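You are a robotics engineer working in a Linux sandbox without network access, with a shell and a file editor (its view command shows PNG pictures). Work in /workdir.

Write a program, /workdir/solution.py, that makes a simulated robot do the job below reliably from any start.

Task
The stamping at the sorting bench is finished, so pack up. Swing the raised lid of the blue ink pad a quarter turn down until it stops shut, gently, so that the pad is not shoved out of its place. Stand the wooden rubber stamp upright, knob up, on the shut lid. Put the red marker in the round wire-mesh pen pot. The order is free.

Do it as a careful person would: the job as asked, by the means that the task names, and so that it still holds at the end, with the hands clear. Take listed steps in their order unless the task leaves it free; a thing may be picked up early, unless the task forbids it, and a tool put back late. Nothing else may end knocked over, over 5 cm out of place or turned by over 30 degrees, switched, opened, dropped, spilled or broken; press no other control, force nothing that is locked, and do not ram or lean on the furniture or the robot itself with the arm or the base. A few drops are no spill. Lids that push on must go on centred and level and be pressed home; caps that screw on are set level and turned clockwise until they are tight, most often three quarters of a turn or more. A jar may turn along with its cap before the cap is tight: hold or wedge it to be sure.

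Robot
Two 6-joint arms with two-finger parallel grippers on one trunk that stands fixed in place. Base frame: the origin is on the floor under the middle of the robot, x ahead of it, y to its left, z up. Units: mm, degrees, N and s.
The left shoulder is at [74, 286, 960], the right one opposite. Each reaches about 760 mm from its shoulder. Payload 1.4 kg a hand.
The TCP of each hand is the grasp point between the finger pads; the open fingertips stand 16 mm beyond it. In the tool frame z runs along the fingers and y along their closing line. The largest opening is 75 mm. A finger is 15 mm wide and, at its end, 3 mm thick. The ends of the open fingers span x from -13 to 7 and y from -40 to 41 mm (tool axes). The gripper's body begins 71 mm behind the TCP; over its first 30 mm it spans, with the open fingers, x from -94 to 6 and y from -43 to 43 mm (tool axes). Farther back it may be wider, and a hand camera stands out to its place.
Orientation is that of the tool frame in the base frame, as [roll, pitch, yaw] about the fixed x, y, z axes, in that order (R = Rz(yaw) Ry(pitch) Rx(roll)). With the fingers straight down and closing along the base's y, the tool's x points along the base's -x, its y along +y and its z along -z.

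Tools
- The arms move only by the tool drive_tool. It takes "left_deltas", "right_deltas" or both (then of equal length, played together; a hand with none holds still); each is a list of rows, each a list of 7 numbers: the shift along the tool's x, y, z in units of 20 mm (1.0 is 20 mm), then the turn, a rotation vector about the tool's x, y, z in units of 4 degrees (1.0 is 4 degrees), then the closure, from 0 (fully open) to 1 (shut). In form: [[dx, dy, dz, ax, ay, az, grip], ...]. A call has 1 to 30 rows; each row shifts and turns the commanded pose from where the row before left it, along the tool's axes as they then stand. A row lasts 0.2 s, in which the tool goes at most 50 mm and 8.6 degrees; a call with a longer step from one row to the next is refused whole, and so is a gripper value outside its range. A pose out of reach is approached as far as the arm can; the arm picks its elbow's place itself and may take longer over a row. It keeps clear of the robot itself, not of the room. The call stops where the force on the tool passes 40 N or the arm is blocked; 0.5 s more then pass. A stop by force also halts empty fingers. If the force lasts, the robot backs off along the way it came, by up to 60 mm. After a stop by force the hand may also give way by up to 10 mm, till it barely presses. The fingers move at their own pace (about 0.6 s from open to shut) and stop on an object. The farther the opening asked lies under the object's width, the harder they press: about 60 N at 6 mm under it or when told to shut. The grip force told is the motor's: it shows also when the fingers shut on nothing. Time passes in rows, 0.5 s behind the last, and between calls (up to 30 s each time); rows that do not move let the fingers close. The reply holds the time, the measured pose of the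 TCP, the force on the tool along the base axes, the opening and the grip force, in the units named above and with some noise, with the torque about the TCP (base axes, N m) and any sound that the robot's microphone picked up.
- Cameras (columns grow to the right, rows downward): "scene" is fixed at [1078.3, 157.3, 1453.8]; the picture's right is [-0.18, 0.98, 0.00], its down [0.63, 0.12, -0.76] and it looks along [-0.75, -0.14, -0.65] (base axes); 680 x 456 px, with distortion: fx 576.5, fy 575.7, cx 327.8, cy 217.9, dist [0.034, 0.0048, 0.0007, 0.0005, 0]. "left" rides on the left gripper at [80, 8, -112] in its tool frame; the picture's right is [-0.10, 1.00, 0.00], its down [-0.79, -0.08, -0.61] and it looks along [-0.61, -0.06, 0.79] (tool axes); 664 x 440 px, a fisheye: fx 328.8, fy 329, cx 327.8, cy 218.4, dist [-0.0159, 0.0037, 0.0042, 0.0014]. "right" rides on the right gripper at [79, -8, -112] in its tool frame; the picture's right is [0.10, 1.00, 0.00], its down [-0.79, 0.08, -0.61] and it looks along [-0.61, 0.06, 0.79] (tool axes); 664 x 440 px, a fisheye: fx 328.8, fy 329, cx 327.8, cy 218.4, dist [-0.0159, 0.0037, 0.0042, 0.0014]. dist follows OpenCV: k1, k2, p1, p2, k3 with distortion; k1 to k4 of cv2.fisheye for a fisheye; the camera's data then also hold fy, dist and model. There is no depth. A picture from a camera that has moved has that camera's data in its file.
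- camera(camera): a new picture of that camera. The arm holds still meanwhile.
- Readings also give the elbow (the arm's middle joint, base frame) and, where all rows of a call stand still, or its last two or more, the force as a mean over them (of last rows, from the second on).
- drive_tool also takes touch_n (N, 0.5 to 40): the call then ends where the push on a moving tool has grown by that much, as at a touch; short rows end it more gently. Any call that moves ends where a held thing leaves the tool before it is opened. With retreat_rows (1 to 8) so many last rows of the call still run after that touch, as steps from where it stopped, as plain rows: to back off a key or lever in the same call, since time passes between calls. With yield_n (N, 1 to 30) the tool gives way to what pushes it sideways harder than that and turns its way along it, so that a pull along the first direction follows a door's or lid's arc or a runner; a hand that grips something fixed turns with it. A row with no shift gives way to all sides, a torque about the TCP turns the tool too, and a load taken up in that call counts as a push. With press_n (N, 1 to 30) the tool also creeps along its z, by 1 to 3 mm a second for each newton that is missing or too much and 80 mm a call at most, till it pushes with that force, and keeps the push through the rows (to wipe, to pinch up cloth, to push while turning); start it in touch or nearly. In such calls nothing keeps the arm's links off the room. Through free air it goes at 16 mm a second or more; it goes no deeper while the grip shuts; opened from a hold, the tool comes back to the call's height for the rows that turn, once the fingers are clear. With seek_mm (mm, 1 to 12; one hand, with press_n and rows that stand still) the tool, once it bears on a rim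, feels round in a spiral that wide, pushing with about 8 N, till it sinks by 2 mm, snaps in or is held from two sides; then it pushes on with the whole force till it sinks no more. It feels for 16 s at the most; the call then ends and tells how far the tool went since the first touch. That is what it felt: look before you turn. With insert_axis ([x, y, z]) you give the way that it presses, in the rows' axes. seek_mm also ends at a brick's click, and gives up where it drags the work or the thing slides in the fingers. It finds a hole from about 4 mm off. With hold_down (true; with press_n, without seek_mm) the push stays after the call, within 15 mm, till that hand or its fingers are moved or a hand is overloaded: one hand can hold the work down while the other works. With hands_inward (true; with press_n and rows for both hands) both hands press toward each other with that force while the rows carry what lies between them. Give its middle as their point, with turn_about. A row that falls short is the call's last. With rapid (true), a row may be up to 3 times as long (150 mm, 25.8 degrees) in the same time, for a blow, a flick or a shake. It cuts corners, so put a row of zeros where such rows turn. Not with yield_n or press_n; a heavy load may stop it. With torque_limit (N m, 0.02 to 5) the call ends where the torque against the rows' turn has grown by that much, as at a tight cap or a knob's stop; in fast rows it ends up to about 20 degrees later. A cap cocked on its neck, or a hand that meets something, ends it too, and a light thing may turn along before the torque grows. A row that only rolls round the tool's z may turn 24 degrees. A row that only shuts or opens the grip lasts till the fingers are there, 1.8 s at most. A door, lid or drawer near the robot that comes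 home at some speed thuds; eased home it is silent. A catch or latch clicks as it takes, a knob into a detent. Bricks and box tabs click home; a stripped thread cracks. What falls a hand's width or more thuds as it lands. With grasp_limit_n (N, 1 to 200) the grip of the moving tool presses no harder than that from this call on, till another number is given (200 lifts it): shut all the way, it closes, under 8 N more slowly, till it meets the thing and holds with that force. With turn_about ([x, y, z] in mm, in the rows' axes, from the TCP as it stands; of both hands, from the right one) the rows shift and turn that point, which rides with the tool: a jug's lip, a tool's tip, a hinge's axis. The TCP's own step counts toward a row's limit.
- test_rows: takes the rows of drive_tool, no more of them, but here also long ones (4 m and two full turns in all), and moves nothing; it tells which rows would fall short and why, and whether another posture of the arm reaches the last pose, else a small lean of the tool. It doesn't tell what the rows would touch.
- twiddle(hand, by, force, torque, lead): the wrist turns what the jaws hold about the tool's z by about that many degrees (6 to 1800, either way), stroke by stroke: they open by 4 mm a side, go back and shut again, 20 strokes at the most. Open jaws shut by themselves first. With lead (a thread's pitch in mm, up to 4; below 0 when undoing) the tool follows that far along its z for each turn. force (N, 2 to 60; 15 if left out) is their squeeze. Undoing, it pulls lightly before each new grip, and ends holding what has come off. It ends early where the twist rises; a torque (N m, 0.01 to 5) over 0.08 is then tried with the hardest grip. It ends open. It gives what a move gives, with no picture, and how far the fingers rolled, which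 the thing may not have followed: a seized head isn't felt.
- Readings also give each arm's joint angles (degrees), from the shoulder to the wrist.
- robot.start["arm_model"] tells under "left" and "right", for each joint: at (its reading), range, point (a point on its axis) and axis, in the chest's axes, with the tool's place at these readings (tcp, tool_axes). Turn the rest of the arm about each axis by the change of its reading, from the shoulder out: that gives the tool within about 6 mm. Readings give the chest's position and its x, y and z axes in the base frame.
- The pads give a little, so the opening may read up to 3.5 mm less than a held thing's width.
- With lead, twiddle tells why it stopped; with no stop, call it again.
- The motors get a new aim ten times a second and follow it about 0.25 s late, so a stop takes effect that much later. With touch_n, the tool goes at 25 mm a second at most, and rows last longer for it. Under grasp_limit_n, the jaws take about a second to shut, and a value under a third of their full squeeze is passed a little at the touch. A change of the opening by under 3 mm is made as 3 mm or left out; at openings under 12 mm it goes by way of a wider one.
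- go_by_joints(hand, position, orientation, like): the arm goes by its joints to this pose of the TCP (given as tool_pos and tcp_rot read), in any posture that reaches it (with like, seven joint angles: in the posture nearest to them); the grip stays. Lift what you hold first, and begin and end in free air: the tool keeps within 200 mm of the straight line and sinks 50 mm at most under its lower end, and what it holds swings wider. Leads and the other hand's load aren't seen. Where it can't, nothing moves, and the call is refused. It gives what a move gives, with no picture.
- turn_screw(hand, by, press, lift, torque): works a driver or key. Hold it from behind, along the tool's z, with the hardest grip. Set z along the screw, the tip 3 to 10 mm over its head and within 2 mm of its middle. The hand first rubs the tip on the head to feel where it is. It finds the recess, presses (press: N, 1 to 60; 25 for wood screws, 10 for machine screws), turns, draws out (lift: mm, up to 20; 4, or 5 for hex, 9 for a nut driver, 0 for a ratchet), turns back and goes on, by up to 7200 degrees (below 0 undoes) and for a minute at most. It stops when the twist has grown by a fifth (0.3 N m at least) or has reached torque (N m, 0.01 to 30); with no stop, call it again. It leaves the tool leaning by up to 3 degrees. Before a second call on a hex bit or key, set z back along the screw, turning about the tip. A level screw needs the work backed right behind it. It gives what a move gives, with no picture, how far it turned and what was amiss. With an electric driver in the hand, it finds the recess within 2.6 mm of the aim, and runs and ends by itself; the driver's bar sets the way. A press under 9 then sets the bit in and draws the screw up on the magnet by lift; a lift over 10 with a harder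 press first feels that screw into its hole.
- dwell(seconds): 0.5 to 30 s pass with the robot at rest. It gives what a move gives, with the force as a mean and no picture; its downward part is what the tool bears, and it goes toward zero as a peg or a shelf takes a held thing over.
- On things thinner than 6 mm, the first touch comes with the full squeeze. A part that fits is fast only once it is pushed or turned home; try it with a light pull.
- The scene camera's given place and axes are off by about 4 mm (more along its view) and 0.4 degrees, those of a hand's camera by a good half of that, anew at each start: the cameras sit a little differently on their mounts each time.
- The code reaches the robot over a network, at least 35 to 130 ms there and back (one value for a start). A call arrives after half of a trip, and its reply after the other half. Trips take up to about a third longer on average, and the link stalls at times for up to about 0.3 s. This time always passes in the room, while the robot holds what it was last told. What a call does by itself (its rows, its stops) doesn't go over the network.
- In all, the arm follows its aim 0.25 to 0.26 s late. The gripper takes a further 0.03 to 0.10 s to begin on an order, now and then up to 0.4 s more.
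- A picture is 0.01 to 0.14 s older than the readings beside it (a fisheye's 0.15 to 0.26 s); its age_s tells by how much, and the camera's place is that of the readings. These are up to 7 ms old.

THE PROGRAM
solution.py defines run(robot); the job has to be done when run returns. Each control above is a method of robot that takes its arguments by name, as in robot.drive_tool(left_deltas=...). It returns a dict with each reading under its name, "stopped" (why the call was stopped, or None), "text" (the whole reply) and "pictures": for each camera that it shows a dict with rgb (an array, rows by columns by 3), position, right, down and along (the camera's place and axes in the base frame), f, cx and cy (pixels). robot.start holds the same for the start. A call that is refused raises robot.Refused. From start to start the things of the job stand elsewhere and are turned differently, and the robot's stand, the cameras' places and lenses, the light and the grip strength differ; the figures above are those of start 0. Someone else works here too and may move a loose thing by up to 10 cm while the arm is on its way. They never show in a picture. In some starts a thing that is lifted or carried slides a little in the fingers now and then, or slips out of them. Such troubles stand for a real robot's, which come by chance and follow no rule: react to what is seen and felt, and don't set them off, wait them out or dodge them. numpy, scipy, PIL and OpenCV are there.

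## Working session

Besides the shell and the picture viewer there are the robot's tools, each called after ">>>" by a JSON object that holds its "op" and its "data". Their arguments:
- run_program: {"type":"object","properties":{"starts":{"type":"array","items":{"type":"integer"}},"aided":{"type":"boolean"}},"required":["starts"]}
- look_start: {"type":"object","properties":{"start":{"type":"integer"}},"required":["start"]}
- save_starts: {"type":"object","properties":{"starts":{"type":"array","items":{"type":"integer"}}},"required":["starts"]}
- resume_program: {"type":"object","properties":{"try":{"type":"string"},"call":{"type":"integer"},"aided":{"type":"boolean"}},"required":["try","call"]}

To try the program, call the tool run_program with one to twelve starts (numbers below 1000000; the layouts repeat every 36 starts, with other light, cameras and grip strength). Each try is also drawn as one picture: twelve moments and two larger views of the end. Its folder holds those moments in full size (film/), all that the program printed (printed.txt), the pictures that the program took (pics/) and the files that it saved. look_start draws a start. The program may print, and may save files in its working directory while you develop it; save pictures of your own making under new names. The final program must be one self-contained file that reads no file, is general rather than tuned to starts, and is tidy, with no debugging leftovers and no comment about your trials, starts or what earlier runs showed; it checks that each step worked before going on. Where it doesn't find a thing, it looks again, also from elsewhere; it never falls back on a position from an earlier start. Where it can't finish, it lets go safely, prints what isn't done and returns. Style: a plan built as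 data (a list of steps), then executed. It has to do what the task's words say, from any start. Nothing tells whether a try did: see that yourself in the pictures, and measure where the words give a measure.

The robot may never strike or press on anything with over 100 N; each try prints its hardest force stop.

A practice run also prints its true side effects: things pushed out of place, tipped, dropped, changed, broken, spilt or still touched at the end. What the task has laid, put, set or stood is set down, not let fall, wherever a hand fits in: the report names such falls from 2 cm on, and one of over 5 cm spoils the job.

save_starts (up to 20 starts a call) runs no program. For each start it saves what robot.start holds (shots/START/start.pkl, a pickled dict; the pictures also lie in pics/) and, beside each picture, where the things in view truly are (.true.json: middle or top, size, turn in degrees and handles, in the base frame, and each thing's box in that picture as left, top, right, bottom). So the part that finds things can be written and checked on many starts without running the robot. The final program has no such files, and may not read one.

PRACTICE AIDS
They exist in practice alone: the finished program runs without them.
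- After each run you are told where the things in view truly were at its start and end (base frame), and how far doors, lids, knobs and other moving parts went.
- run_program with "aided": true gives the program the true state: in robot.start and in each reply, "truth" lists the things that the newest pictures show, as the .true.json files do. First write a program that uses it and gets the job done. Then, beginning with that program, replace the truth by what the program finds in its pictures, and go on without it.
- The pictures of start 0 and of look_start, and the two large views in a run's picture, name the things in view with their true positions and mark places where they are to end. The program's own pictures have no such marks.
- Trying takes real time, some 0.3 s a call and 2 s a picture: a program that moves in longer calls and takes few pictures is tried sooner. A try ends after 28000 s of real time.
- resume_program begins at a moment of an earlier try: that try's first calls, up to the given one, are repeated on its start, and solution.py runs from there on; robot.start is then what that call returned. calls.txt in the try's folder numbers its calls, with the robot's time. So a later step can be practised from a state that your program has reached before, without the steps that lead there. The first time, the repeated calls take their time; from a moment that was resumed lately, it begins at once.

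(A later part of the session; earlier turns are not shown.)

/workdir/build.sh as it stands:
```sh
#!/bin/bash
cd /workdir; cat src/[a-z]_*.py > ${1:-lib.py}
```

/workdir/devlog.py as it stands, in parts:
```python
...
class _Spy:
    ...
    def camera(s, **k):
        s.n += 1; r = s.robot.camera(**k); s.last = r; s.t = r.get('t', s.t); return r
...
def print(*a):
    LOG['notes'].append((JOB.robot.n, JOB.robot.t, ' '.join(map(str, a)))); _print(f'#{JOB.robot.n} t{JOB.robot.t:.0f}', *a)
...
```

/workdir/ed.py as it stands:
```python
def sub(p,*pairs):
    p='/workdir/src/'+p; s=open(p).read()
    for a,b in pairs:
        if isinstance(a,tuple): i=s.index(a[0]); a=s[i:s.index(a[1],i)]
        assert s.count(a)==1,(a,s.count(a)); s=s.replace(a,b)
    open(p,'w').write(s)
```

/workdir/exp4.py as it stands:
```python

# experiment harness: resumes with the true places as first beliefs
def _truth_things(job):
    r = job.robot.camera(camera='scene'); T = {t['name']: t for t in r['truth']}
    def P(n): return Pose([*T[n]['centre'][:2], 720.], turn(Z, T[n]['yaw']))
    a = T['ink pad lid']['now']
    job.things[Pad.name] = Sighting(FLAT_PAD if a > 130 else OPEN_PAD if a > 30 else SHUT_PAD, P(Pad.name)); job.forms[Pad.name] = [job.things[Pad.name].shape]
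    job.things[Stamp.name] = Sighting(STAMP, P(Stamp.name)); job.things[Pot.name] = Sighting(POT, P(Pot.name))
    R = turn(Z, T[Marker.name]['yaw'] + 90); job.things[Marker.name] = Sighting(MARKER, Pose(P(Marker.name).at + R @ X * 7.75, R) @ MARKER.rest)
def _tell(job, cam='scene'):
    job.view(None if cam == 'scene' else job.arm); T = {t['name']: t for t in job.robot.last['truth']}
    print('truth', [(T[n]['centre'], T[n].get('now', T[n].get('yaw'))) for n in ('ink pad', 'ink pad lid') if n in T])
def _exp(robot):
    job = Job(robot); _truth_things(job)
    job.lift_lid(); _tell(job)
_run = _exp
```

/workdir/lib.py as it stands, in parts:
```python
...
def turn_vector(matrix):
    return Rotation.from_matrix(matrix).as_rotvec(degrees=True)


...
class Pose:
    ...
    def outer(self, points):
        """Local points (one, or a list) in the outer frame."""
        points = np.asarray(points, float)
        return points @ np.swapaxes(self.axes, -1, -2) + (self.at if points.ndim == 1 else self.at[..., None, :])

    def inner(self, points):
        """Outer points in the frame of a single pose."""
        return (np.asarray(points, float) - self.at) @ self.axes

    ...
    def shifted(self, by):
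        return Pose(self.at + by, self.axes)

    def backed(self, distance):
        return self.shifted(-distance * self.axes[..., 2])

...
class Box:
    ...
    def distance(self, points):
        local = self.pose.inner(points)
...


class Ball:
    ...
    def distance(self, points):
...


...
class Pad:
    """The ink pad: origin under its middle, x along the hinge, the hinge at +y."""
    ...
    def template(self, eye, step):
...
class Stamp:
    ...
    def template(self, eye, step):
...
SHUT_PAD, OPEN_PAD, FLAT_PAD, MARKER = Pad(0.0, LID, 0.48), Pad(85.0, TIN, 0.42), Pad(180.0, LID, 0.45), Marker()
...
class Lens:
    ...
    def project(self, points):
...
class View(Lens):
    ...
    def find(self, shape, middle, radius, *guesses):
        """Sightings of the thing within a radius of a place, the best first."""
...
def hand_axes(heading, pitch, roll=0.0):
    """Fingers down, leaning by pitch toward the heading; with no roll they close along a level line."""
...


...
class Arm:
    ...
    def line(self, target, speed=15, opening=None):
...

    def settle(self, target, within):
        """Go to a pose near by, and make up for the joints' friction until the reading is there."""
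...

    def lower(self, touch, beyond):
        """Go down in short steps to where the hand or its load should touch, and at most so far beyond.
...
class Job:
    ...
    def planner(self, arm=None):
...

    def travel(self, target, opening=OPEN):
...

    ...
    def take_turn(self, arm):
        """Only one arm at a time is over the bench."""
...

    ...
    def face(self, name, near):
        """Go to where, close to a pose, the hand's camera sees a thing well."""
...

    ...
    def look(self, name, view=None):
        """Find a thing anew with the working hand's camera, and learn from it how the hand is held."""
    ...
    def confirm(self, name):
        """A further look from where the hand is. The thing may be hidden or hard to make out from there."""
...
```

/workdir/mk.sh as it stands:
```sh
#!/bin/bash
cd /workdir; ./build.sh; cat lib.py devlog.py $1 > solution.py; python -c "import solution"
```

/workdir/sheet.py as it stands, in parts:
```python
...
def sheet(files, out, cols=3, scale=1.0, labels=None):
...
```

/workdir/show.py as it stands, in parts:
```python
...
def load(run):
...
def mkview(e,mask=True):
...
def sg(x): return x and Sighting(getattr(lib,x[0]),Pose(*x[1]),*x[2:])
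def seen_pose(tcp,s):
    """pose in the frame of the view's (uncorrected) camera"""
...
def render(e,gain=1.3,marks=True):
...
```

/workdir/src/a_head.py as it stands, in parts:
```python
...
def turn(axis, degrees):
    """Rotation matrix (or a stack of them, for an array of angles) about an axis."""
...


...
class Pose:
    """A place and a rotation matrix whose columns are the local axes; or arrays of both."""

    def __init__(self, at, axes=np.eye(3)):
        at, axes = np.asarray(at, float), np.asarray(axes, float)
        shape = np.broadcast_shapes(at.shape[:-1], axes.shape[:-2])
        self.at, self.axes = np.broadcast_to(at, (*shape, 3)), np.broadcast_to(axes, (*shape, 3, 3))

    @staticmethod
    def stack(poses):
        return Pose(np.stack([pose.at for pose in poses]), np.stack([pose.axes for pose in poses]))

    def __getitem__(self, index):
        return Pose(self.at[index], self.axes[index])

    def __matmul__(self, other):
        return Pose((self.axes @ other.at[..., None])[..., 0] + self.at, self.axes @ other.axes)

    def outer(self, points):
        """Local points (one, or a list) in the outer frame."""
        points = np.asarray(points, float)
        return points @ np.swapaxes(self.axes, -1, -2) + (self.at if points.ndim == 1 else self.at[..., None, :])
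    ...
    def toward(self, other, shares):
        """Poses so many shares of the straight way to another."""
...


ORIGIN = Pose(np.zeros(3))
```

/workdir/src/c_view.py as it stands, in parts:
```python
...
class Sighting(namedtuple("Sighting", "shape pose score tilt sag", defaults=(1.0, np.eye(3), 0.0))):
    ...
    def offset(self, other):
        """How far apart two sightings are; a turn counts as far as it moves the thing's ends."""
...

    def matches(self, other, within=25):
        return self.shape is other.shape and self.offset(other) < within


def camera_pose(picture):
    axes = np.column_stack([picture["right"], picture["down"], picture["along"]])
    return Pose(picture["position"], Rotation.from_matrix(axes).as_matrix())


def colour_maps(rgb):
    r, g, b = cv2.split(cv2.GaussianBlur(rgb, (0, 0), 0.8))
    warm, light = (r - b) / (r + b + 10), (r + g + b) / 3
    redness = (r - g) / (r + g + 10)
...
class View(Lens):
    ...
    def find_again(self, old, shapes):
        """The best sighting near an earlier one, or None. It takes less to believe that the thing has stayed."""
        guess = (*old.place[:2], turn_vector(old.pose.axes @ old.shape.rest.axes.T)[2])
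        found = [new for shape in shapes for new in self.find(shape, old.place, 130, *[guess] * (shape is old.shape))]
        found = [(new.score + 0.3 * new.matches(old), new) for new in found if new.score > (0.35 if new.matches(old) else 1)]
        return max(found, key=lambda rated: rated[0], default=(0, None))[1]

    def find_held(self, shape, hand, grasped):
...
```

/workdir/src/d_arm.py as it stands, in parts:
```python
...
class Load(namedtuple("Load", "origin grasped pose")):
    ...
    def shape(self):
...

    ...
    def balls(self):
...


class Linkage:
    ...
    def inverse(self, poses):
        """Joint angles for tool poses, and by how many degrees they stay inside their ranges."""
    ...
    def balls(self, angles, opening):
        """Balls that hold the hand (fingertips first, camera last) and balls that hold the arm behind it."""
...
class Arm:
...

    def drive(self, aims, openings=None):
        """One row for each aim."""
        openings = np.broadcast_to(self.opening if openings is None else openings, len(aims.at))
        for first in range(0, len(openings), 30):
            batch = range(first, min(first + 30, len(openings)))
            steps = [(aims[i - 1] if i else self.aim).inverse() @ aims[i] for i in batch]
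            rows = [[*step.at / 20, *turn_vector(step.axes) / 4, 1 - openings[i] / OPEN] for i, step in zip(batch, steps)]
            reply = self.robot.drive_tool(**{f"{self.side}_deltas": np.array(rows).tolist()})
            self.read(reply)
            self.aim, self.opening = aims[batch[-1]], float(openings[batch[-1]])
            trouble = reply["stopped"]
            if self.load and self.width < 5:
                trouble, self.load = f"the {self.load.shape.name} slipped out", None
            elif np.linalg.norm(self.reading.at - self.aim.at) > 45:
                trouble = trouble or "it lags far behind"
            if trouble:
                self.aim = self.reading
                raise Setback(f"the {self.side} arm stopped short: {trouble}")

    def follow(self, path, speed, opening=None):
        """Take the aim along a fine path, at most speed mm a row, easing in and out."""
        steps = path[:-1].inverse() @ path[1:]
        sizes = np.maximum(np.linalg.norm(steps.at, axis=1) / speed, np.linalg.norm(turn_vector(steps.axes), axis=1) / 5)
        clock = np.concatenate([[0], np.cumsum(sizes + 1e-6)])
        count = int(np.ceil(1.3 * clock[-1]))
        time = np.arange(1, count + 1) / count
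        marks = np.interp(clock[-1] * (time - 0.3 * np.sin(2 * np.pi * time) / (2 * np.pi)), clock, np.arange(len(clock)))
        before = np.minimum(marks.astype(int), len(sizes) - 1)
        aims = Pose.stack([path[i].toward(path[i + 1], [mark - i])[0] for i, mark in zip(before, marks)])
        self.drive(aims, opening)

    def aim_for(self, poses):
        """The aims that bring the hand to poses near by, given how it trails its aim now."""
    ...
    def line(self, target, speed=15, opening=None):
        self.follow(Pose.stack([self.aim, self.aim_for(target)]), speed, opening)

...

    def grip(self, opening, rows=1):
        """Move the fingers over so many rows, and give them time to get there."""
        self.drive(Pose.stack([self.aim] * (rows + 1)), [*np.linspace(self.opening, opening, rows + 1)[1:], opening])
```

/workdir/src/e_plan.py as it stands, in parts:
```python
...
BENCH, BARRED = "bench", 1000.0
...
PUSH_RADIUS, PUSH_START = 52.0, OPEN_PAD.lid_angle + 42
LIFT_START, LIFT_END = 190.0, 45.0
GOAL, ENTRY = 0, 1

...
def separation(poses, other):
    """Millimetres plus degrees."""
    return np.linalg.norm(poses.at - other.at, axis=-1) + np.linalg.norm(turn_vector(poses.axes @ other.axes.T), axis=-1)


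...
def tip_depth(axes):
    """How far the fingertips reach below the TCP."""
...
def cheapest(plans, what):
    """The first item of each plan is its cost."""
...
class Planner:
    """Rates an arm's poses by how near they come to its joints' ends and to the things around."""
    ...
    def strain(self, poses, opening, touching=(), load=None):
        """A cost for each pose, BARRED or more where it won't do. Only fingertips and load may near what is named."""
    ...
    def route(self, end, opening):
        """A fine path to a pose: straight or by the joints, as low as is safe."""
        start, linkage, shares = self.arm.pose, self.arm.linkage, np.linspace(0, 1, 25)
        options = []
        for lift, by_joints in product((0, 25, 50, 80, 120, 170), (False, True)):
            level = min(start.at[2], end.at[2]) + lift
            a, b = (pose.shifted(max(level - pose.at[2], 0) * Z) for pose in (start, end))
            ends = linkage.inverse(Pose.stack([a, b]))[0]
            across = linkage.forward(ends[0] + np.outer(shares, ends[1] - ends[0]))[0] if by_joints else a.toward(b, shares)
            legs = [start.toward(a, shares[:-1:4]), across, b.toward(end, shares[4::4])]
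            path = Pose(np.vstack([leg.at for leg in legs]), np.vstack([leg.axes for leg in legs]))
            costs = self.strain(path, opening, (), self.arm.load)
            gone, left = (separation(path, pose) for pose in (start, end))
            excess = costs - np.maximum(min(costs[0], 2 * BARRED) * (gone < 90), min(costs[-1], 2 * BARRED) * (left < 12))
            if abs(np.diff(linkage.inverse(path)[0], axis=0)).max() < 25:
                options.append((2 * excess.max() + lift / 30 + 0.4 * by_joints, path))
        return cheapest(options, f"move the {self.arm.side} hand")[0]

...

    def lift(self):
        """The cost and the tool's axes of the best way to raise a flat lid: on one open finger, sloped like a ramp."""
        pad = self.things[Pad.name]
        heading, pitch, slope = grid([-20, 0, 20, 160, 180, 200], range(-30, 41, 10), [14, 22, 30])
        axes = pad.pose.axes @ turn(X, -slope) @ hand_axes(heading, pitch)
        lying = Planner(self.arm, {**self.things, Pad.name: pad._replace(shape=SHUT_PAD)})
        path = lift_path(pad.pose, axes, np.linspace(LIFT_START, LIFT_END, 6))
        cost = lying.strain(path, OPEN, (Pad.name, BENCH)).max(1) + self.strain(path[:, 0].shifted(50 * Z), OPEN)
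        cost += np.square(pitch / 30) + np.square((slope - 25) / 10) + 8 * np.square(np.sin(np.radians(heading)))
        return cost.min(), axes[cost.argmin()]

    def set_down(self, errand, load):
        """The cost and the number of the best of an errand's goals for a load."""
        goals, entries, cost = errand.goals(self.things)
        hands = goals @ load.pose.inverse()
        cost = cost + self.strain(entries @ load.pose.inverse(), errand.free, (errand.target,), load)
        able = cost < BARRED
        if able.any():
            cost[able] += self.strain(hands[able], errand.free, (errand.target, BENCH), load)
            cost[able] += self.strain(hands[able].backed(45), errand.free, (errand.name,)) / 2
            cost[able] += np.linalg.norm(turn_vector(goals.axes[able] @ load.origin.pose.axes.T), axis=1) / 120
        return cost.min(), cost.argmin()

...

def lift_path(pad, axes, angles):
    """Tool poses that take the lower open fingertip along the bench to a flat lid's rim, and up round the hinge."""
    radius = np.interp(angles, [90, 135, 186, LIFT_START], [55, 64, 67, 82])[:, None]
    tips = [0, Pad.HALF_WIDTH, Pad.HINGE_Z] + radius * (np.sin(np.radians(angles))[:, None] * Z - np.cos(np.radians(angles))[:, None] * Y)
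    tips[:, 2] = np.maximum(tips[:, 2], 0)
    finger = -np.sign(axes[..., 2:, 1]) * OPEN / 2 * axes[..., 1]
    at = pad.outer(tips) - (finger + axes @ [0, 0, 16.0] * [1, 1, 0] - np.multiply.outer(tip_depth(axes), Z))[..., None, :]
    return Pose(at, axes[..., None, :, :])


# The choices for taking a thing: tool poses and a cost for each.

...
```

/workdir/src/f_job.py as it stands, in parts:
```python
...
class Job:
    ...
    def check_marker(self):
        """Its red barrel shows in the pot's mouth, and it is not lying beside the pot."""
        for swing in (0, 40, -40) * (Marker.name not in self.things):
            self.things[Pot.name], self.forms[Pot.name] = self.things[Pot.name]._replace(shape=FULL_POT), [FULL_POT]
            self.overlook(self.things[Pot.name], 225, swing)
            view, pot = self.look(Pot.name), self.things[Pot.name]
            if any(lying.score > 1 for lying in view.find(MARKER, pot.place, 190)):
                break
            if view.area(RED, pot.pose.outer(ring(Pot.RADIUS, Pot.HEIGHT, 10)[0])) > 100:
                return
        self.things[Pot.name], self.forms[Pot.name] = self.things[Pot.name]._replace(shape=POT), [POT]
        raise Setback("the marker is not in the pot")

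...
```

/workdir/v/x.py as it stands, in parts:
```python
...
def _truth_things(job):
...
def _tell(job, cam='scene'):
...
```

```bash
cd /workdir; export OMP_NUM_THREADS=1 OPENBLAS_NUM_THREADS=1; cat > t_b.py <<'E'
from show import *
ims=[]
for run,ns in (('11:20',[83,103]),('11:32',[93,120])):
    L=load(run)
    for e in L['views']:
        if e['n'] in ns:
            v=mkview(e); pot=sg(e['finds'][0]['new'])
            im=render(e,marks=False)
            f=v.find(MARKER,pot.place,190)[0]; print(run,e['n'],f.score,f.place)
            pose=seen_pose(v.tcp,f); t=MARKER.template(pose.inner(v.camera.at),3.5)
            for a,b in zip(*v.project(pose.outer(t.points))): cv2.circle(im,(int(a),int(b)),1,(0,255,0),-1)
            ims.append(im)
sheet(ims,'v/s.png',cols=2,scale=1)
E
./build.sh; python t_b.py
```

```text
11:20 83 1.1350824719383603 [474.43934712 -24.44463749 727.        ]
11:20 103 1.1941629742819166 [484.81341878  -9.86041431 727.        ]
11:32 93 1.0764414355868386 [536.67054892 194.20592454 727.        ]
11:32 120 1.0017360013628762 [538.97095707 203.42761752 727.        ]
```

View /workdir/v/s.png

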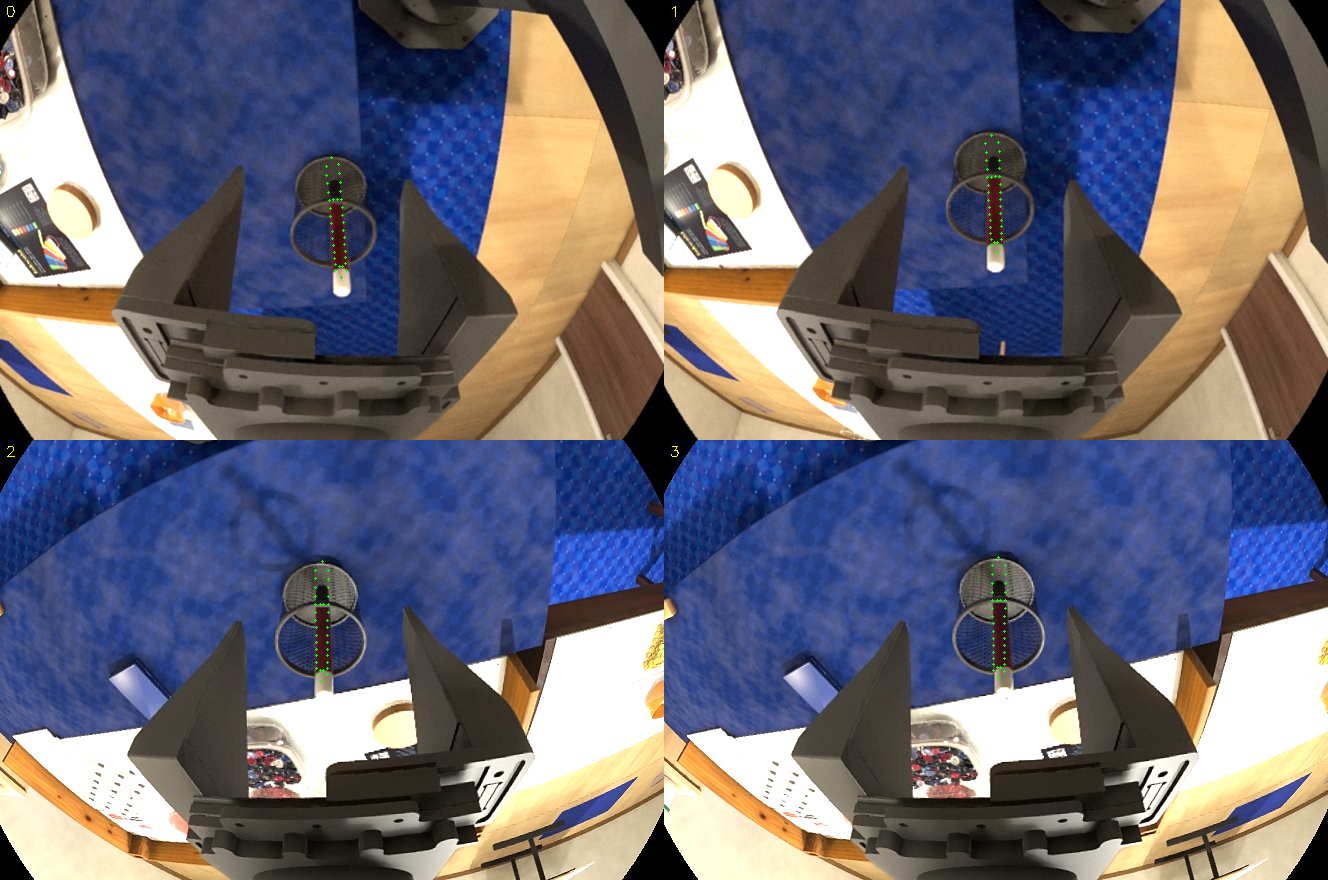

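```bash
cd /workdir; export OMP_NUM_THREADS=1 OPENBLAS_NUM_THREADS=1; head -8 runs/011_start14/printed.txt | cut -c1-250; python show.py 11:14 moves 108 135 | cut -c1-220; echo; head -8 runs/011_start24/printed.txt | cut -c1-250;  python show.py 11:24 moves 104 135 | cut -c1-220
```

```text
#125 t200 setback: row 1 steps farther than a row can; nothing moved
#126 t200 setback: row 1 steps farther than a row can; nothing moved
#127 t200 setback: row 1 steps farther than a row can; nothing moved
#128 t200 setback: row 1 steps farther than a row can; nothing moved
#129 t200 setback: row 1 steps farther than a row can; nothing moved
#130 t200 setback: row 1 steps farther than a row can; nothing moved
#131 t200 setback: row 1 steps farther than a row can; nothing moved
#132 t200 setback: row 1 steps farther than a row can; nothing moved
108 182.5 r 1 do/set_down/lower [541.5, -240.2, 789.6] lag [-7.0, -17.4, -12.2] 48.1 F [2, 0, 1] w 28.9  
109 183.3 r 1 do/set_down/lower [541.1, -240.5, 787.8] lag [-7.4, -17.7, -11.0] 48.1 F [0, -1, 2] w 28.9  
110 184.1 r 1 do/set_down/lower [542.4, -240.3, 787.6] lag [-6.1, -17.5, -8.2] 48.1 F [0, 0, 2] w 28.9  
111 184.9 r 1 do/set_down/lower [542.5, -240.5, 787.4] lag [-6.0, -17.7, -5.4] 48.1 F [0, -1, 3] w 28.9  
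112 185.7 r 1 do/set_down/lower [542.5, -240.3, 787.1] lag [-6.0, -17.5, -2.7] 48.1 F [-2, 0, 4] w 28.9  
113 186.5 r 1 do/set_down/lower [543.2, -240.9, 786.7] lag [-5.3, -18.1, -0.1] 48.1 F [0, -2, 5] w 28.9  
114 187.3 r 1 do/set_down/lower [543.4, -241.0, 786.5] lag [-5.1, -18.2, 2.7] 48.1 F [-3, -1, 6] w 28.9  
115 188.1 r 1 do/set_down/lower [543.7, -241.3, 786.2] lag [-4.8, -18.5, 5.4] 48.1 F [-7, -1, 9] w 28.9  
116 188.9 r 1 do/set_down/lower [543.9, -241.8, 786.1] lag [-4.6, -19.0, 8.3] 48.1 F [-5, -1, 8] w 28.9  
117 189.7 r 1 do/set_down/lower [545.1, -242.0, 786.0] lag [-3.4, -19.2, 11.2] 48.2 F [-3, 0, 10] w 28.9  
118 190.5 r 1 do/set_down/lower [545.5, -241.9, 785.8] lag [-3.0, -19.1, 14.0] 48.1 F [-4, -1, 11] w 28.9  
119 191.5 r 2 do/set_down/lower [545.9, -242.1, 786.5] lag [-2.6, -19.3, 3.7] 48.1 F [2, 2, 6] w 28.9  
121 194.5 r 3 set_down/let_go/grip [544.9, -241.8, 776.6] lag [-3.6, -19.0, -6.2] 48.0 F [0, 0, 2] w 31.9  
122 196.3 r 6 set_down/let_go/grip [542.9, -241.2, 770.8] lag [-5.6, -18.4, -12.0] 48.0 F [0, 0, 2] w 55.6  
123 198.3 r 7 do/set_down/let_go [536.4, -240.2, 805.6] lag [-9.2, -21.8, -26.9] 47.6 F [3, -1, -3] w 55.6  
124 199.7 r 4 do/set_down/let_go [535.0, -238.7, 856.9] lag [-10.6, -20.3, -25.6] 47.4 F [-2, -1, -2] w 55.6  

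#31 t75 setback: the red marker has been moved
#32 t78 setback: the marker is not in the pot
#116 t203 setback: the right arm stopped short: it lags far behind
#117 t203 setback: there is no free way to move the right hand
#118 t203 setback: there is no free way to move the right hand
#119 t203 setback: there is no free way to move the right hand
#128 t218 setback: the right arm stopped short: it lags far behind
#128 t218 setback: there is no free way to move the right hand
104 177.9 r 2 do/pick/settle [441.1, -207.4, 772.4] lag [3.5, 0.6, 5.5] 0.5 F [0, 0, 2] w 65.7  
106 181.7 r 7 do/pick/grip [438.9, -207.8, 769.0] lag [1.3, 0.2, 2.1] 0.3 F [-3, -2, 1] w 28.9  
107 183.9 r 8 attempt/do/pick [433.5, -208.8, 818.8] lag [-4.1, -0.8, -8.1] 1.5 F [0, -1, -4] w 28.9  
109 187.8 r 10 set_down/face/travel [481.9, -55.1, 811.7] lag [-1.4, -1.0, 0.7] 0.4 F [-9, -6, 0] w 28.9  
111 191.2 r 6 do/set_down/travel [562.8, -111.1, 813.4] lag [-0.3, 1.0, 1.9] 0.4 F [-10, -2, -1] w 28.9  
113 199.7 r 30 do/set_down/settle [560.2, -113.0, 808.5] lag [-8.6, -4.0, -2.9] 7.5 F [-4, -2, 1] w 28.9  
114 200.5 r 17 do/set_down/settle [561.2, -112.4, 810.2] lag [-10.4, -4.9, -1.1] 66.0 F [-1, -1, 0] w 28.9  {'right hand out of reach, approached as far as the arm can': "row 1 (row 1: the arm can't take that pose from t
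115 201.9 r 18 do/set_down/settle [559.1, -113.3, 812.0] lag [-22.1, -11.4, -2.6] 126.5 F [0, 0, 0] w 28.9  {'right hand out of reach, approached as far as the arm can': 'row 4 (row 4: joint 4 at its end (1 is at the sho
116 202.9 r 16 do/set_down/settle [553.9, -115.4, 802.7] lag [-38.9, -20.0, -13.3] 175.3 F [1, 0, -1] w 28.9  {'right hand out of reach, approached as far as the arm can': 'row 2 (row 2: joint 4 at its end (1 is at the s
120 207.9 r 2 do/put_down_here/lower [551.9, -116.1, 790.1] lag [-2.0, -0.7, -4.6] 0.8 F [6, 3, -2] w 28.9  
121 208.9 r 2 do/put_down_here/lower [553.3, -115.0, 788.1] lag [-1.6, 0.1, 1.4] 0.5 F [-7, -3, 0] w 28.9  
122 209.9 r 2 do/put_down_here/lower [556.1, -113.9, 787.5] lag [0.9, 1.3, 8.8] 0.6 F [5, 2, 1] w 28.9  
123 210.9 r 2 do/put_down_here/lower [556.0, -114.4, 787.3] lag [1.9, 1.6, 16.6] 1.0 F [10, 4, 3] w 28.9  
124 212.1 r 3 do/put_down_here/lower [555.4, -115.3, 790.1] lag [1.3, 0.7, 5.8] 0.8 F [7, 3, -1] w 28.9  
125 213.7 r 3 put_down_here/let_go/grip [555.2, -115.6, 789.6] lag [1.1, 0.4, 5.3] 0.7 F [0, 0, 0] w 31.7  
126 215.7 r 6 put_down_here/let_go/grip [554.3, -115.8, 785.9] lag [0.2, 0.2, 1.6] 0.6 F [4, 2, -1] w 53.8  
127 217.2 r 7 do/put_down_here/let_go [551.5, -106.6, 820.8] lag [3.4, -7.9, -10.0] 1.2 F [-1, -1, 1] w 53.8  {'right hand out of reach, approached as far as the arm can': 'row 5 (row 5: joint 4 at its end (1 is at the s
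128 218.2 r 4 do/put_down_here/let_go [549.3, -107.8, 823.5] lag [1.2, -9.1, -57.3] 0.8 F [1, 0, 0] w 53.8  {'right hand out of reach, approached as far as the arm can': 'row 2 (row 2: joint 4 at its end (1 is at the sho
```

```bash
cd /workdir; export OMP_NUM_THREADS=1 OPENBLAS_NUM_THREADS=1; python show.py 11:14 moves 92 108 | cut -c1-420; cat > t_c.py <<'E'
from show import *
for run,lo,hi in (('11:14',94,104),('11:24',107,117)):
    L=load(run)
    for m in L['moves']:
        if lo<=m['n']<=hi: print(m['n'],m['q'],m['rot'],m['extra'])
    for e in L['views']:
        if lo<=e['n']<=hi:
            a=e['arms']['right']
            if a['load']: print('view',e['n'],'load',a['load'][1][0].round(1),turn_vector(a['load'][1][1]@a['load'][2][1].T).round(1),'tilt',turn_vector(a['tilt']).round(1),a['sag'],[ (f['new'][0],f['new'][1][0].round(),round(turn_vector(f['new'][1][1])[2])) for f in e['finds'] if f['new']])
S=pickle.load(open('shots/14/start.pkl','rb')); print(S['arm_model']['right']['range'])
E
python t_c.py
```

```text
92 161.9 r 7 set_down/face/travel [418.9, -278.9, 815.0] lag [-2.2, 0.4, 1.8] 0.2 F [-4, 1, 0] w 28.9  
94 165.8 r 8 do/set_down/travel [540.5, -260.2, 818.9] lag [-0.5, 1.9, 4.2] 0.6 F [-14, -3, 0] w 28.9  
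96 171.1 r 30 do/set_down/settle [537.8, -255.2, 805.3] lag [-2.0, -6.0, -6.8] 78.5 F [4, 1, -2] w 28.9  {'right hand out of reach, approached as far as the arm can': 'row 15 (row 15: joint 6 at its end (1 is at the shoulder); short by 1.0 mm and 4.0 degrees)'}
97 171.9 r 17 do/set_down/settle [537.5, -254.1, 805.2] lag [-1.7, -11.1, -5.7] 136.8 F [5, 0, -2] w 28.9  {'right hand out of reach, approached as far as the arm can': 'row 1 (row 1: joint 6 at its end (1 is at the shoulder); short by 1.0 mm and 4.0 degrees)'}
98 173.5 r 30 do/set_down/settle [536.9, -250.0, 805.6] lag [-4.6, -18.1, -13.9] 104.0 F [6, 1, -2] w 28.9  {'right hand out of reach, approached as far as the arm can': 'row 5 (row 5: joint 6 at its end (1 is at the shoulder); short by 1.0 mm and 3.0 degrees)'}
99 174.3 r 6 do/set_down/settle [536.2, -248.8, 805.5] lag [-5.6, -18.5, -15.2] 87.0 F [0, 0, -1] w 28.9  {'right hand out of reach, approached as far as the arm can': 'row 1 (row 1: joint 6 at its end (1 is at the shoulder); short by 1.0 mm and 3.0 degrees)'}
100 176.1 r 30 do/set_down/settle [534.8, -243.2, 806.0] lag [-10.5, -19.4, -23.1] 31.2 F [5, 1, -1] w 28.9  {'right hand out of reach, approached as far as the arm can': 'row 6 (row 6: joint 6 at its end (1 is at the shoulder); short by 1.0 mm and 3.0 degrees)'}
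101 176.9 r 6 do/set_down/settle [534.7, -241.5, 806.0] lag [-11.1, -18.6, -24.3] 47.9 F [2, 0, -1] w 28.9  {'right hand out of reach, approached as far as the arm can': 'row 1 (row 1: joint 6 at its end (1 is at the shoulder); short by 1.0 mm and 3.0 degrees)'}
102 177.7 r 1 do/set_down/lower [535.3, -241.9, 805.9] lag [-13.1, -19.0, -19.1] 48.0 F [-4, -1, 0] w 28.9  
103 178.5 r 1 do/set_down/lower [539.6, -242.8, 805.8] lag [-11.2, -20.1, -13.9] 48.3 F [0, 0, 0] w 28.9  
104 179.3 r 1 do/set_down/lower [541.1, -241.5, 801.1] lag [-10.0, -19.5, -13.4] 48.2 F [-1, 0, 0] w 28.9  
105 180.1 r 1 do/set_down/lower [541.3, -241.0, 797.4] lag [-9.3, -19.0, -13.4] 48.1 F [-3, 0, 1] w 28.9  
106 180.9 r 1 do/set_down/lower [543.5, -240.1, 795.9] lag [-6.5, -17.9, -11.9] 48.1 F [-1, 0, 0] w 28.9  
107 181.7 r 1 do/set_down/lower [541.8, -240.4, 793.0] lag [-6.7, -17.6, -11.8] 48.1 F [0, -1, 1] w 28.9  
108 182.5 r 1 do/set_down/lower [541.5, -240.2, 789.6] lag [-7.0, -17.4, -12.2] 48.1 F [2, 0, 1] w 28.9  
94 [9.4, 58.6, 0.0, 53.7, 68.4, 88.8, -75.8] [179.0, 1.0, -94.9] {}
96 [10.0, 52.0, 0.0, 69.4, 61.0, 90.1, -117.2] [177.8, 1.0, -52.8] {'right hand out of reach, approached as far as the arm can': 'row 15 (row 15: joint 6 at its end (1 is at the shoulder); short by 1.0 mm and 4.0 degrees)'}
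97 [10.2, 52.0, 0.0, 69.5, 61.0, 90.1, -117.2] [177.8, 1.0, -52.7] {'right hand out of reach, approached as far as the arm can': 'row 1 (row 1: joint 6 at its end (1 is at the shoulder); short by 1.0 mm and 4.0 degrees)'}
98 [10.8, 51.9, 0.0, 69.6, 61.0, 90.4, -117.4] [177.6, 0.7, -51.8] {'right hand out of reach, approached as far as the arm can': 'row 5 (row 5: joint 6 at its end (1 is at the shoulder); short by 1.0 mm and 3.0 degrees)'}
99 [11.0, 51.9, 0.0, 69.7, 61.0, 90.7, -117.4] [177.4, 0.5, -51.6] {'right hand out of reach, approached as far as the arm can': 'row 1 (row 1: joint 6 at its end (1 is at the shoulder); short by 1.0 mm and 3.0 degrees)'}
100 [12.0, 51.7, 0.0, 70.1, 60.9, 91.5, -117.4] [177.0, -0.1, -50.5] {'right hand out of reach, approached as far as the arm can': 'row 6 (row 6: joint 6 at its end (1 is at the shoulder); short by 1.0 mm and 3.0 degrees)'}
101 [12.3, 51.7, 0.0, 70.1, 60.9, 91.7, -117.4] [176.9, -0.3, -50.2] {'right hand out of reach, approached as far as the arm can': 'row 1 (row 1: joint 6 at its end (1 is at the shoulder); short by 1.0 mm and 3.0 degrees)'}
102 [12.3, 51.7, 0.0, 70.1, 60.7, 91.9, -117.4] [176.9, -0.5, -50.3] {}
103 [12.1, 52.0, 0.0, 69.6, 60.2, 91.9, -117.4] [177.5, -0.9, -50.5] {}
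104 [12.2, 52.6, 0.0, 69.7, 59.3, 91.9, -117.4] [177.8, -1.0, -50.4] {}
view 95 load [-7.   0.  56.5] [0. 0. 0.] tilt [-1.  -1.2 -0. ] -1.8363494310979536 [('SHUT_PAD', array([ 539., -248.,  720.]), -4)]
107 [12.2, 30.3, 0.0, 102.9, 39.2, 73.4, -61.4] [178.8, 18.2, -105.5] {}
109 [29.8, 46.7, 0.0, 77.4, 36.6, 85.1, -15.2] [-179.5, 19.8, -134.1] {}
111 [19.7, 59.9, 0.0, 52.4, 48.9, 80.9, -24.1] [179.6, 20.7, -134.7] {}
113 [22.3, 77.9, 0.0, 17.2, 83.5, 110.4, 90.6] [178.3, 20.3, 111.2] {}
114 [22.3, 77.8, 0.0, 16.9, 83.6, 110.4, 90.6] [178.0, 20.3, 111.1] {'right hand out of reach, approached as far as the arm can': "row 1 (row 1: the arm can't take that pose from this posture; short by 2.0 mm and 5.0 degrees)"}
115 [22.4, 78.1, 0.0, 16.0, 85.8, 110.5, 96.6] [177.4, 20.3, 105.2] {'right hand out of reach, approached as far as the arm can': 'row 4 (row 4: joint 4 at its end (1 is at the shoulder); short by 3.0 mm and 3.0 degrees)'}
116 [22.4, 78.0, 0.0, 18.2, 85.7, 110.5, 99.2] [178.6, 20.5, 103.3] {'right hand out of reach, approached as far as the arm can': 'row 2 (row 2: joint 4 at its end (1 is at the shoulder); short by 1.0 mm and 3.0 degrees)'}
view 108 load [13.7  0.  52.9] [0. 0. 0.] tilt [ 0.6  0.1 -0. ] -3.3605763492920344 [('SHUT_PAD', array([ 570., -115.,  720.]), 175), ('FULL_POT', array([477., 270., 720.]), -4)]
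view 110 load [13.7  0.  52.9] [0. 0. 0.] tilt [ 0.6  0.1 -0. ] -3.3605763492920344 [('SHUT_PAD', array([ 567., -108.,  720.]), 175)]
view 112 load [13.7  0.  52.9] [0. 0. 0.] tilt [-1.1  0.2 -0. ] -2.797789666272987 [('SHUT_PAD', array([ 567., -110.,  720.]), -5)]
view 117 load [13.7  0.  52.9] [0. 0. 0.] tilt [-0.7 -0.8 -0. ] -0.9307308341474254 [('SHUT_PAD', array([ 571., -115.,  720.]), 175), ('FULL_POT', array([476., 270., 720.]), -4)]
[[-148.0, 173.0], [-88.0, 118.0], [0.0, 0.0], [2.0, 175.0], [-88.0, 88.0], [2.0, 178.0], [-118.0, 118.0]]
```

```bash
cd /workdir; export OMP_NUM_THREADS=1 OPENBLAS_NUM_THREADS=1; cat > e1.py <<'E'
from ed import sub
sub('c_view.py',
('''        return self.shape is other.shape and self.offset(other) < within
''','''        return self.shape is other.shape and self.offset(other) < within

    def turned_like(self, other):
        """A thing that looks the same after a half turn is taken to face the way it did before."""
        flip = self.shape.yaws[-1] < 180 and self.pose.axes[:, 0] @ other.pose.axes[:, 0] < 0
        return self._replace(pose=self.pose @ Pose(np.zeros(3), turn(Z, 180 * flip)))

    def overlaps(self, other):
        middles = other.pose.inner(self.pose.outer(self.shape.balls[:, :3]))
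        return other.shape.solids[0].distance(middles).min() <= 0
'''),
('''        found = [(new.score + 0.3 * new.matches(old), new) for new in found if new.score > (0.35 if new.matches(old) else 1)]
        return max(found, key=lambda rated: rated[0], default=(0, None))[1]
''','''        found = [new.turned_like(old) for new in found if new.score > (0.35 if new.matches(old) else 1)]
        return max(found, key=lambda new: new.score + 0.3 * new.matches(old), default=None)
'''))
sub('a_head.py',
('''    def __getitem__(self, index):''','''    @staticmethod
    def join(*paths):
        """Single poses and lists of them, one after the other."""
        return Pose(np.vstack([path.at for path in paths]), np.vstack([path.axes.reshape(-1, 3, 3) for path in paths]))

    def __getitem__(self, index):'''),
(('''    @staticmethod
    def stack(poses):''','''    @staticmethod
    def join'''),''))
sub('d_arm.py',
('''    def drive(self, aims, openings=None):''','''    def drive(self, aims, openings=None, **options):'''),
('''np.array(rows).tolist()})''','''np.array(rows).tolist()}, **options)'''),
('''            elif np.linalg.norm(self.reading.at - self.aim.at) > 45:''','''            elif np.linalg.norm(self.reading.at - self.aim.at) > 45 or angle_between(self.reading, self.aim) > 15:'''),
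('''        steps = path[:-1].inverse() @ path[1:]
''','''        path = Pose.join(self.aim, path)
        steps = path[:-1].inverse() @ path[1:]
'''),
('''        aims = Pose.stack([path[i].toward(path[i + 1], [mark - i])[0] for i, mark in zip(before, marks)])
        self.drive(aims, opening)''','''        self.drive(Pose.join(*(path[i].toward(path[i + 1], [mark - i]) for i, mark in zip(before, marks))), opening)'''),
('''self.follow(Pose.stack([self.aim, self.aim_for(target)]), speed, opening)''','''self.follow(self.aim_for(target), speed, opening)'''),
('''    def grip(self, opening, rows=1):''','''    def grip(self, opening, rows, **options):'''),
('''        self.drive(Pose.stack([self.aim] * (rows + 1)), [*np.linspace(self.opening, opening, rows + 1)[1:], opening])''',
'''        self.drive(Pose.join(*[self.aim] * (rows + 1)), [*np.linspace(self.opening, opening, rows + 1)[1:], opening], **options)'''))
sub('a_head.py',('''ORIGIN = Pose(np.zeros(3))
''','''ORIGIN = Pose(np.zeros(3))


def angle_between(poses, other):
    return np.linalg.norm(turn_vector(poses.axes @ other.axes.T), axis=-1)
'''))
sub('e_plan.py',
('''np.linalg.norm(turn_vector(poses.axes @ other.axes.T), axis=-1)''','''angle_between(poses, other)'''),
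('''linkage.inverse(Pose.stack([a, b]))[0]''','''linkage.inverse(Pose.join(a, b))[0]'''),
('''            legs = [start.toward(a, shares[:-1:4]), across, b.toward(end, shares[4::4])]
            path = Pose(np.vstack([leg.at for leg in legs]), np.vstack([leg.axes for leg in legs]))
''','''            path = Pose.join(start.toward(a, shares[:-1:4]), across, b.toward(end, shares[4::4]))
'''),
('''np.linalg.norm(turn_vector(goals.axes[able] @ load.origin.pose.axes.T), axis=1) / 120''','''angle_between(goals[able], load.origin.pose) / 120'''))
sub('f_job.py',
('''any(lying.score > 1 for lying in''','''any(lying.score > 1 and not lying.overlaps(pot) for lying in'''))
E
python e1.py; grep -n "Pose.stack" src/* devlog.py; ./build.sh; python -c "import lib"; python hist.py 11:19 0 20 pad,lid; python hist.py 11:15 0 20 pad,lid
```

```text
3 7.4 scene locate [([500.0, -133.0, 726.0], 0.0, 0), ([500.0, -94.0, 764.0], 85.0, '')]
6 28.2 right look [([500.0, -133.0, 726.0], 0.0, 0), ([500.0, -94.0, 764.0], 85.0, '')]
8 32.2 right confirm [([500.0, -133.0, 726.0], 0.0, 0), ([500.0, -94.0, 764.0], 85.0, '')]
10 36.3 right confirm [([500.0, -133.0, 726.0], 0.0, 0), ([500.0, -94.0, 764.0], 85.0, ''), ([742.0, 278.0, 732.0], -90.0, 0)]
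15 43.1 right confirm [([565.0, -177.0, 726.0], 9.0, 0), ([553.0, -105.0, 723.0], 180.0, ''), ([742.0, 278.0, 732.0], -90.0, 0)]
19 57.4 scene locate [([565.0, -177.0, 726.0], 9.0, 0), ([553.0, -105.0, 723.0], 180.0, '')]
3 6.8 scene locate [([353.0, -377.0, 726.0], -173.0, 0), ([357.0, -416.0, 764.0], 85.0, '')]
5 18.4 right search [([353.0, -377.0, 726.0], -173.0, 0), ([357.0, -416.0, 764.0], 85.0, '')]
7 21.8 right look [([353.0, -377.0, 726.0], -173.0, 0), ([357.0, -416.0, 764.0], 85.0, ''), ([757.0, -293.0, 732.0], -135.0, 0)]
9 25.5 right confirm [([353.0, -377.0, 726.0], -173.0, 0), ([357.0, -416.0, 764.0], 85.0, ''), ([757.0, -293.0, 732.0], -135.0, 0)]
11 29.5 right confirm [([353.0, -377.0, 726.0], -173.0, 0), ([357.0, -416.0, 764.0], 85.0, '')]
14 34.4 right confirm [([321.0, -329.0, 726.0], -168.0, 0), ([337.0, -401.0, 723.0], 180.0, '')]
16 39.9 scene glance [([321.0, -329.0, 726.0], -168.0, 0), ([337.0, -401.0, 723.0], 180.0, '')]
18 46.3 right check_lid [([321.0, -329.0, 726.0], -168.0, 0), ([337.0, -401.0, 723.0], 180.0, ''), ([757.0, -293.0, 732.0], -135.0, 0)]
19 46.3 scene glance [([321.0, -329.0, 726.0], -168.0, 0), ([337.0, -401.0, 723.0], 180.0, ''), ([757.0, -293.0, 732.0], -135.0, 0)]
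```

```bash
cd /workdir; export OMP_NUM_THREADS=1 OPENBLAS_NUM_THREADS=1; cat > e1.py <<'E'
from ed import sub
sub('e_plan.py',
('''LIFT_START, LIFT_END = 190.0, 45.0
''','''LIFT_RADIUS, LIFT_END, LIFT_OPENING = 52.0, 88.0, 22.0
'''),
(('''    def lift(self):''','''    def set_down(self, errand, load):'''),'''    def lift(self):
        """The cost and the best way to raise a flat lid. The more the hand turns with it, the less it twists in the pinch."""
        pad, plans = self.things[Pad.name], []
        lying = Planner(self.arm, {**self.things, Pad.name: pad._replace(shape=SHUT_PAD)})
        for way in product((-1, 1), (-90, 90), range(-40, 21, 10), range(0, 91, 15)):
            path = lift_path(pad.pose, way, np.linspace(180, LIFT_END, 5))
            cost = lying.strain(Pose.join(path[0].shifted(50 * Z), path, path[-1].backed(45)), LIFT_OPENING, (Pad.name, BENCH)).max()
            plans.append((cost + np.square(way[2] / 30) + np.square((90 - way[3]) / 25), way))
        return min(plans)

'''),
(('''def lift_path(pad, axes, angles):''','''# The choices for taking a thing'''),'''def lift_path(pad, way, angles):
    """Tool poses with the fingertips astride a side wall of the lid, for each angle of the lid."""
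    side, heading, lean, sweep = way
    angles = np.asarray(angles, float)
    lids = pad @ Pose([0, Pad.HALF_WIDTH, Pad.HINGE_Z], turn(X, 180 - angles))
    axes = turn(X, lean + (180 - angles) * (sweep / (180 - LIFT_END) - 1)) @ hand_axes(heading, 0)
    at = [side * (Pad.HALF_LENGTH - 2), LIFT_RADIUS, -4] - axes @ [0, 0, 16.0] * [1, 1, 0] + np.outer(tip_depth(axes), Z)
    return lids @ Pose(at, axes)


'''))
E
python e1.py; cat > exp6.py <<'E'

def _exp(robot):
    job = Job(robot); _truth_things(job); self = job
    way, arm = cheapest([(*self.planner(arm).lift(), arm) for arm in self.arms], "reach the flat lid")
    print(way, arm.side, self.planner(arm).lift())
    self.take_turn(arm)
    def at(angle): return lift_path(self.things[Pad.name].pose, way, [angle])[0]
    self.face(Pad.name, at(180).shifted(110 * Z)); self.look(Pad.name)
    self.travel(at(180).shifted(60 * Z), LIFT_OPENING); self.confirm(Pad.name)
    arm.settle(at(180).shifted(25 * Z), 2)
    h = arm.lower(at(180), 12); print('height', h); arm.sag += h; _tell(self, 'hand')
    arm.grip(0, 8, grasp_limit_n=5); print('width', arm.width); _tell(self, 'hand')
    for angle in (170, 160, 145, 130, 115, 100, 88):
        arm.line(at(angle), 6); _tell(self, 'hand')
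    arm.grip(LIFT_OPENING, 6, grasp_limit_n=200); _tell(self, 'hand')
    arm.line(arm.pose.backed(45), 10); _tell(self)
_run = _exp
E
cat exp4.py exp6.py > v/x.py; ./mk.sh v/x.py
```

```text
(no output)
```

>>> {"op": "resume_program", "data": {"try": "011_start19", "call": 18, "aided": true}}

```text
start 19: the program ran to its end; ended at 104 s after 38 calls; force stops 0; side effects: ink pad was pushed out of place; picture: runs/016_start19/film.png
truly, at the start (base frame, mm): ink pad lid middle [500.0, -94.0, 764.0], turned to 85.0 degrees (shut 0.0, open 180.0); rubber stamp middle [351.0, -317.0, 759.0], turned 153.0 degrees; ink pad middle [500.0, -133.0, 726.0], turned 0.0 degrees; red marker middle [515.0, 55.0, 727.0], turned -90.0 degrees; pen pot middle [347.0, 146.0, 769.0], turned 17.0 degrees; marker cap middle [581.0, 55.0, 727.0], turned -90.0 degrees
truly, at the end (base frame, mm): ink pad lid middle [554.0, -136.0, 723.0], turned to 180.0 degrees (shut 0.0, open 180.0); rubber stamp middle [351.0, -317.0, 759.0], turned 153.0 degrees; ink pad middle [569.0, -207.0, 726.0], turned 12.0 degrees; red marker middle [515.0, 55.0, 727.0], turned -90.0 degrees; pen pot middle [347.0, 146.0, 769.0], turned 17.0 degrees; oblong transfer offcut middle [750.0, -277.0, 725.0], its own corners [[735.0, -252.0, 724.0], [737.0, -304.0, 724.0], [765.0, -303.0, 724.0], [763.0, -251.0, 724.0]], 100% lying open; cut-out transfer middle [773.0, -261.0, 725.0], its own corners [[746.0, -236.0, 724.0], [747.0, -285.0, 726.0], [799.0, -267.0, 724.0], [799.0, -254.0, 724.0]], 100% lying open; marker cap middle [581.0, 55.0, 727.0], turned -90.0 degrees; pointed transfer offcut middle [786.0, -311.0, 724.0], its own corners [[771.0, -301.0, 724.0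], [771.0, -301.0, 724.0], [797.0, -323.0, 724.0], [800.0, -302.0, 724.0]], 100% lying open; oblong clear tub middle [749.0, -9.0, 754.0], turned -92.0 degrees; coral bowl middle [914.0, -161.0, 763.0], turned -90.0 degrees
truly, parts that move: ink pad lid turns from 0 (shut) to 180 (open) degrees: 85 at the start, 85 to 180 on the way, 180 at the end
#3 t0 (-1, -90, -10, 60) right (np.float64(1.742434830564485), (-1, -90, -10, 60))
#17 t78 height 1.4264046146292912
#18 t78 truth [([565.0, -177.0, 727.0], 9.0), ([553.0, -105.0, 722.0], 180.0)]
#19 t82 width 2.5
#20 t82 truth [([566.0, -175.0, 727.0], 10.0), ([554.0, -103.0, 722.0], 180.0)]
#22 t85 truth [([564.0, -174.0, 726.0], 10.0), ([551.0, -102.0, 723.0], 178.8)]
#24 t87 truth [([560.0, -178.0, 728.0], 11.0), ([546.0, -106.0, 732.0], 173.5)]
#26 t89 truth [([563.0, -183.0, 733.0], 10.0), ([550.0, -112.0, 748.0], 172.3)]
#28 t91 truth [([572.0, -183.0, 740.0], 10.0), ([560.0, -117.0, 769.0], 176.0)]
#30 t94 truth [([569.0, -195.0, 735.0], 11.0), ([556.0, -128.0, 763.0], 155.6)]
#32 t96 truth [([570.0, -204.0, 733.0], 12.0), ([558.0, -141.0, 764.0], 141.5)]
#34 t98 truth [([570.0, -210.0, 731.0], 12.0), ([558.0, -150.0, 763.0], 130.5)]
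#36 t102 truth [([569.0, -207.0, 726.0], 12.0), ([554.0, -136.0, 723.0], 180.0)]
#38 t104 truth [([569.0, -207.0, 726.0], 12.0), ([554.0, -136.0, 723.0], 180.0)]
```

```bash
cd /workdir; export OMP_NUM_THREADS=1 OPENBLAS_NUM_THREADS=1; python - <<'E'
from show import *
L=load('16:19')
for m in L['moves']:
    if m['n']>8: print(m['n'],m['where'][-1:],m['pos'],m['rot'],(m['pos']-m['aim'][0]).round(1),m['w'],m['g'],m['F'],m['extra'])
E
python show.py 16:19 pics "[18,20,26,30,34,36]" 0.66
```

```text
9 ['lower'] [499.5, -98.9, 759.3] [-178.7, 10.3, 101.4] [ 7.  -3.4  8.3] 22.1 0.0 [-0.5, -0.5, 1.2] {}
10 ['lower'] [497.9, -99.4, 752.0] [-178.7, 10.2, 101.4] [ 6.7 -3.6  8. ] 22.1 0.1 [0.4, -0.6, 0.5] {}
11 ['lower'] [496.6, -99.5, 745.9] [-178.4, 10.3, 101.4] [ 6.  -3.6  6.4] 22.1 0.0 [-1.7, -1.2, 2.7] {}
12 ['lower'] [497.7, -99.3, 743.9] [-178.7, 10.2, 101.4] [ 7.  -3.4  7.4] 22.1 0.1 [2.2, 0.4, 0.3] {}
13 ['lower'] [497.7, -98.8, 740.4] [-178.7, 10.2, 101.4] [ 7.5 -2.8  6.9] 22.1 0.0 [-2.1, -2.1, 2.1] {}
14 ['lower'] [497.7, -98.8, 739.9] [-178.7, 10.2, 101.4] [ 7.5 -2.8  9.4] 22.1 0.0 [-1.6, -1.1, 3.6] {}
15 ['lower'] [497.6, -98.8, 739.9] [-178.7, 10.2, 101.4] [ 7.4 -2.8 12.4] 22.1 0.1 [-2.0, -0.7, 3.6] {}
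16 ['lower'] [497.6, -98.8, 739.7] [-178.8, 10.2, 101.4] [ 7.4 -2.8 15.2] 22.1 0.1 [-2.0, -1.8, 4.8] {}
17 ['lower'] [497.5, -98.8, 740.4] [-178.7, 10.3, 101.4] [ 7.3 -2.8  3.7] 22.1 0.1 [3.7, 0.5, 0.5] {}
19 ['grip'] [497.5, -98.4, 740.5] [-178.8, 10.1, 101.4] [ 7.3 -2.4  3.8] 2.5 9.3 [0.6, -0.3, 0.7] {}
21 [] [495.3, -101.2, 742.5] [-177.6, 4.3, 101.7] [ 5.7 -1.5 -3. ] 2.5 6.3 [4.8, 2.3, -1.2] {}
23 [] [491.9, -107.2, 752.9] [-176.7, -3.3, 101.9] [-0.1 -2.7 -8.6] 2.5 6.4 [1.2, 0.8, -1.9] {}
25 [] [497.2, -115.3, 770.1] [-177.8, -12.7, 100.9] [-2.3 -3.8 -9. ] 2.5 6.4 [3.7, 0.9, -1.3] {}
27 [] [506.8, -123.7, 791.6] [-179.0, -22.7, 101.0] [ 2.6 -1.3  2. ] 2.5 5.8 [-9.0, -0.6, 0.9] {}
29 [] [504.5, -139.9, 787.3] [-178.4, -32.4, 101.1] [ 2.6 -1.3  2.7] 2.5 6.5 [-4.4, 0.3, 0.7] {}
31 [] [508.4, -155.9, 789.0] [-177.2, -42.0, 99.8] [ 3.4 -2.2  2.5] 2.5 6.8 [-4.1, 0.3, 1.3] {}
33 [] [509.5, -167.9, 787.9] [-177.1, -49.9, 99.6] [ 2.5 -2.3  2.1] 2.5 6.3 [-11.3, 2.8, 2.3] {}
35 ['grip'] [509.4, -168.1, 787.1] [-177.2, -49.7, 99.8] [ 2.4 -2.5  1.3] 22.3 0.0 [0.4, -0.2, 0.0] {}
37 [] [518.5, -200.1, 819.6] [-177.2, -51.0, 99.1] [ 4.4 -0.9  4.7] 22.3 0.1 [-1.7, 1.7, 0.5] {}Traceback (most recent call last):
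  File "/workdir/show.py", line 57, in <module>
    sheet([render(e,marks=sys.argv[2]=='views') for e in E],'v/s.png',cols=4 if sc<=0.5 else 3 if sc<1 else 2,scale=sc,labels=[f"{e['n']} {e['cam']} {e['where'][-1]}" for e in E]); print([e['n'] for e in E])
                                                                                                                                                      ~~~~~~~~~~^^^^
IndexError: list index out of range
```

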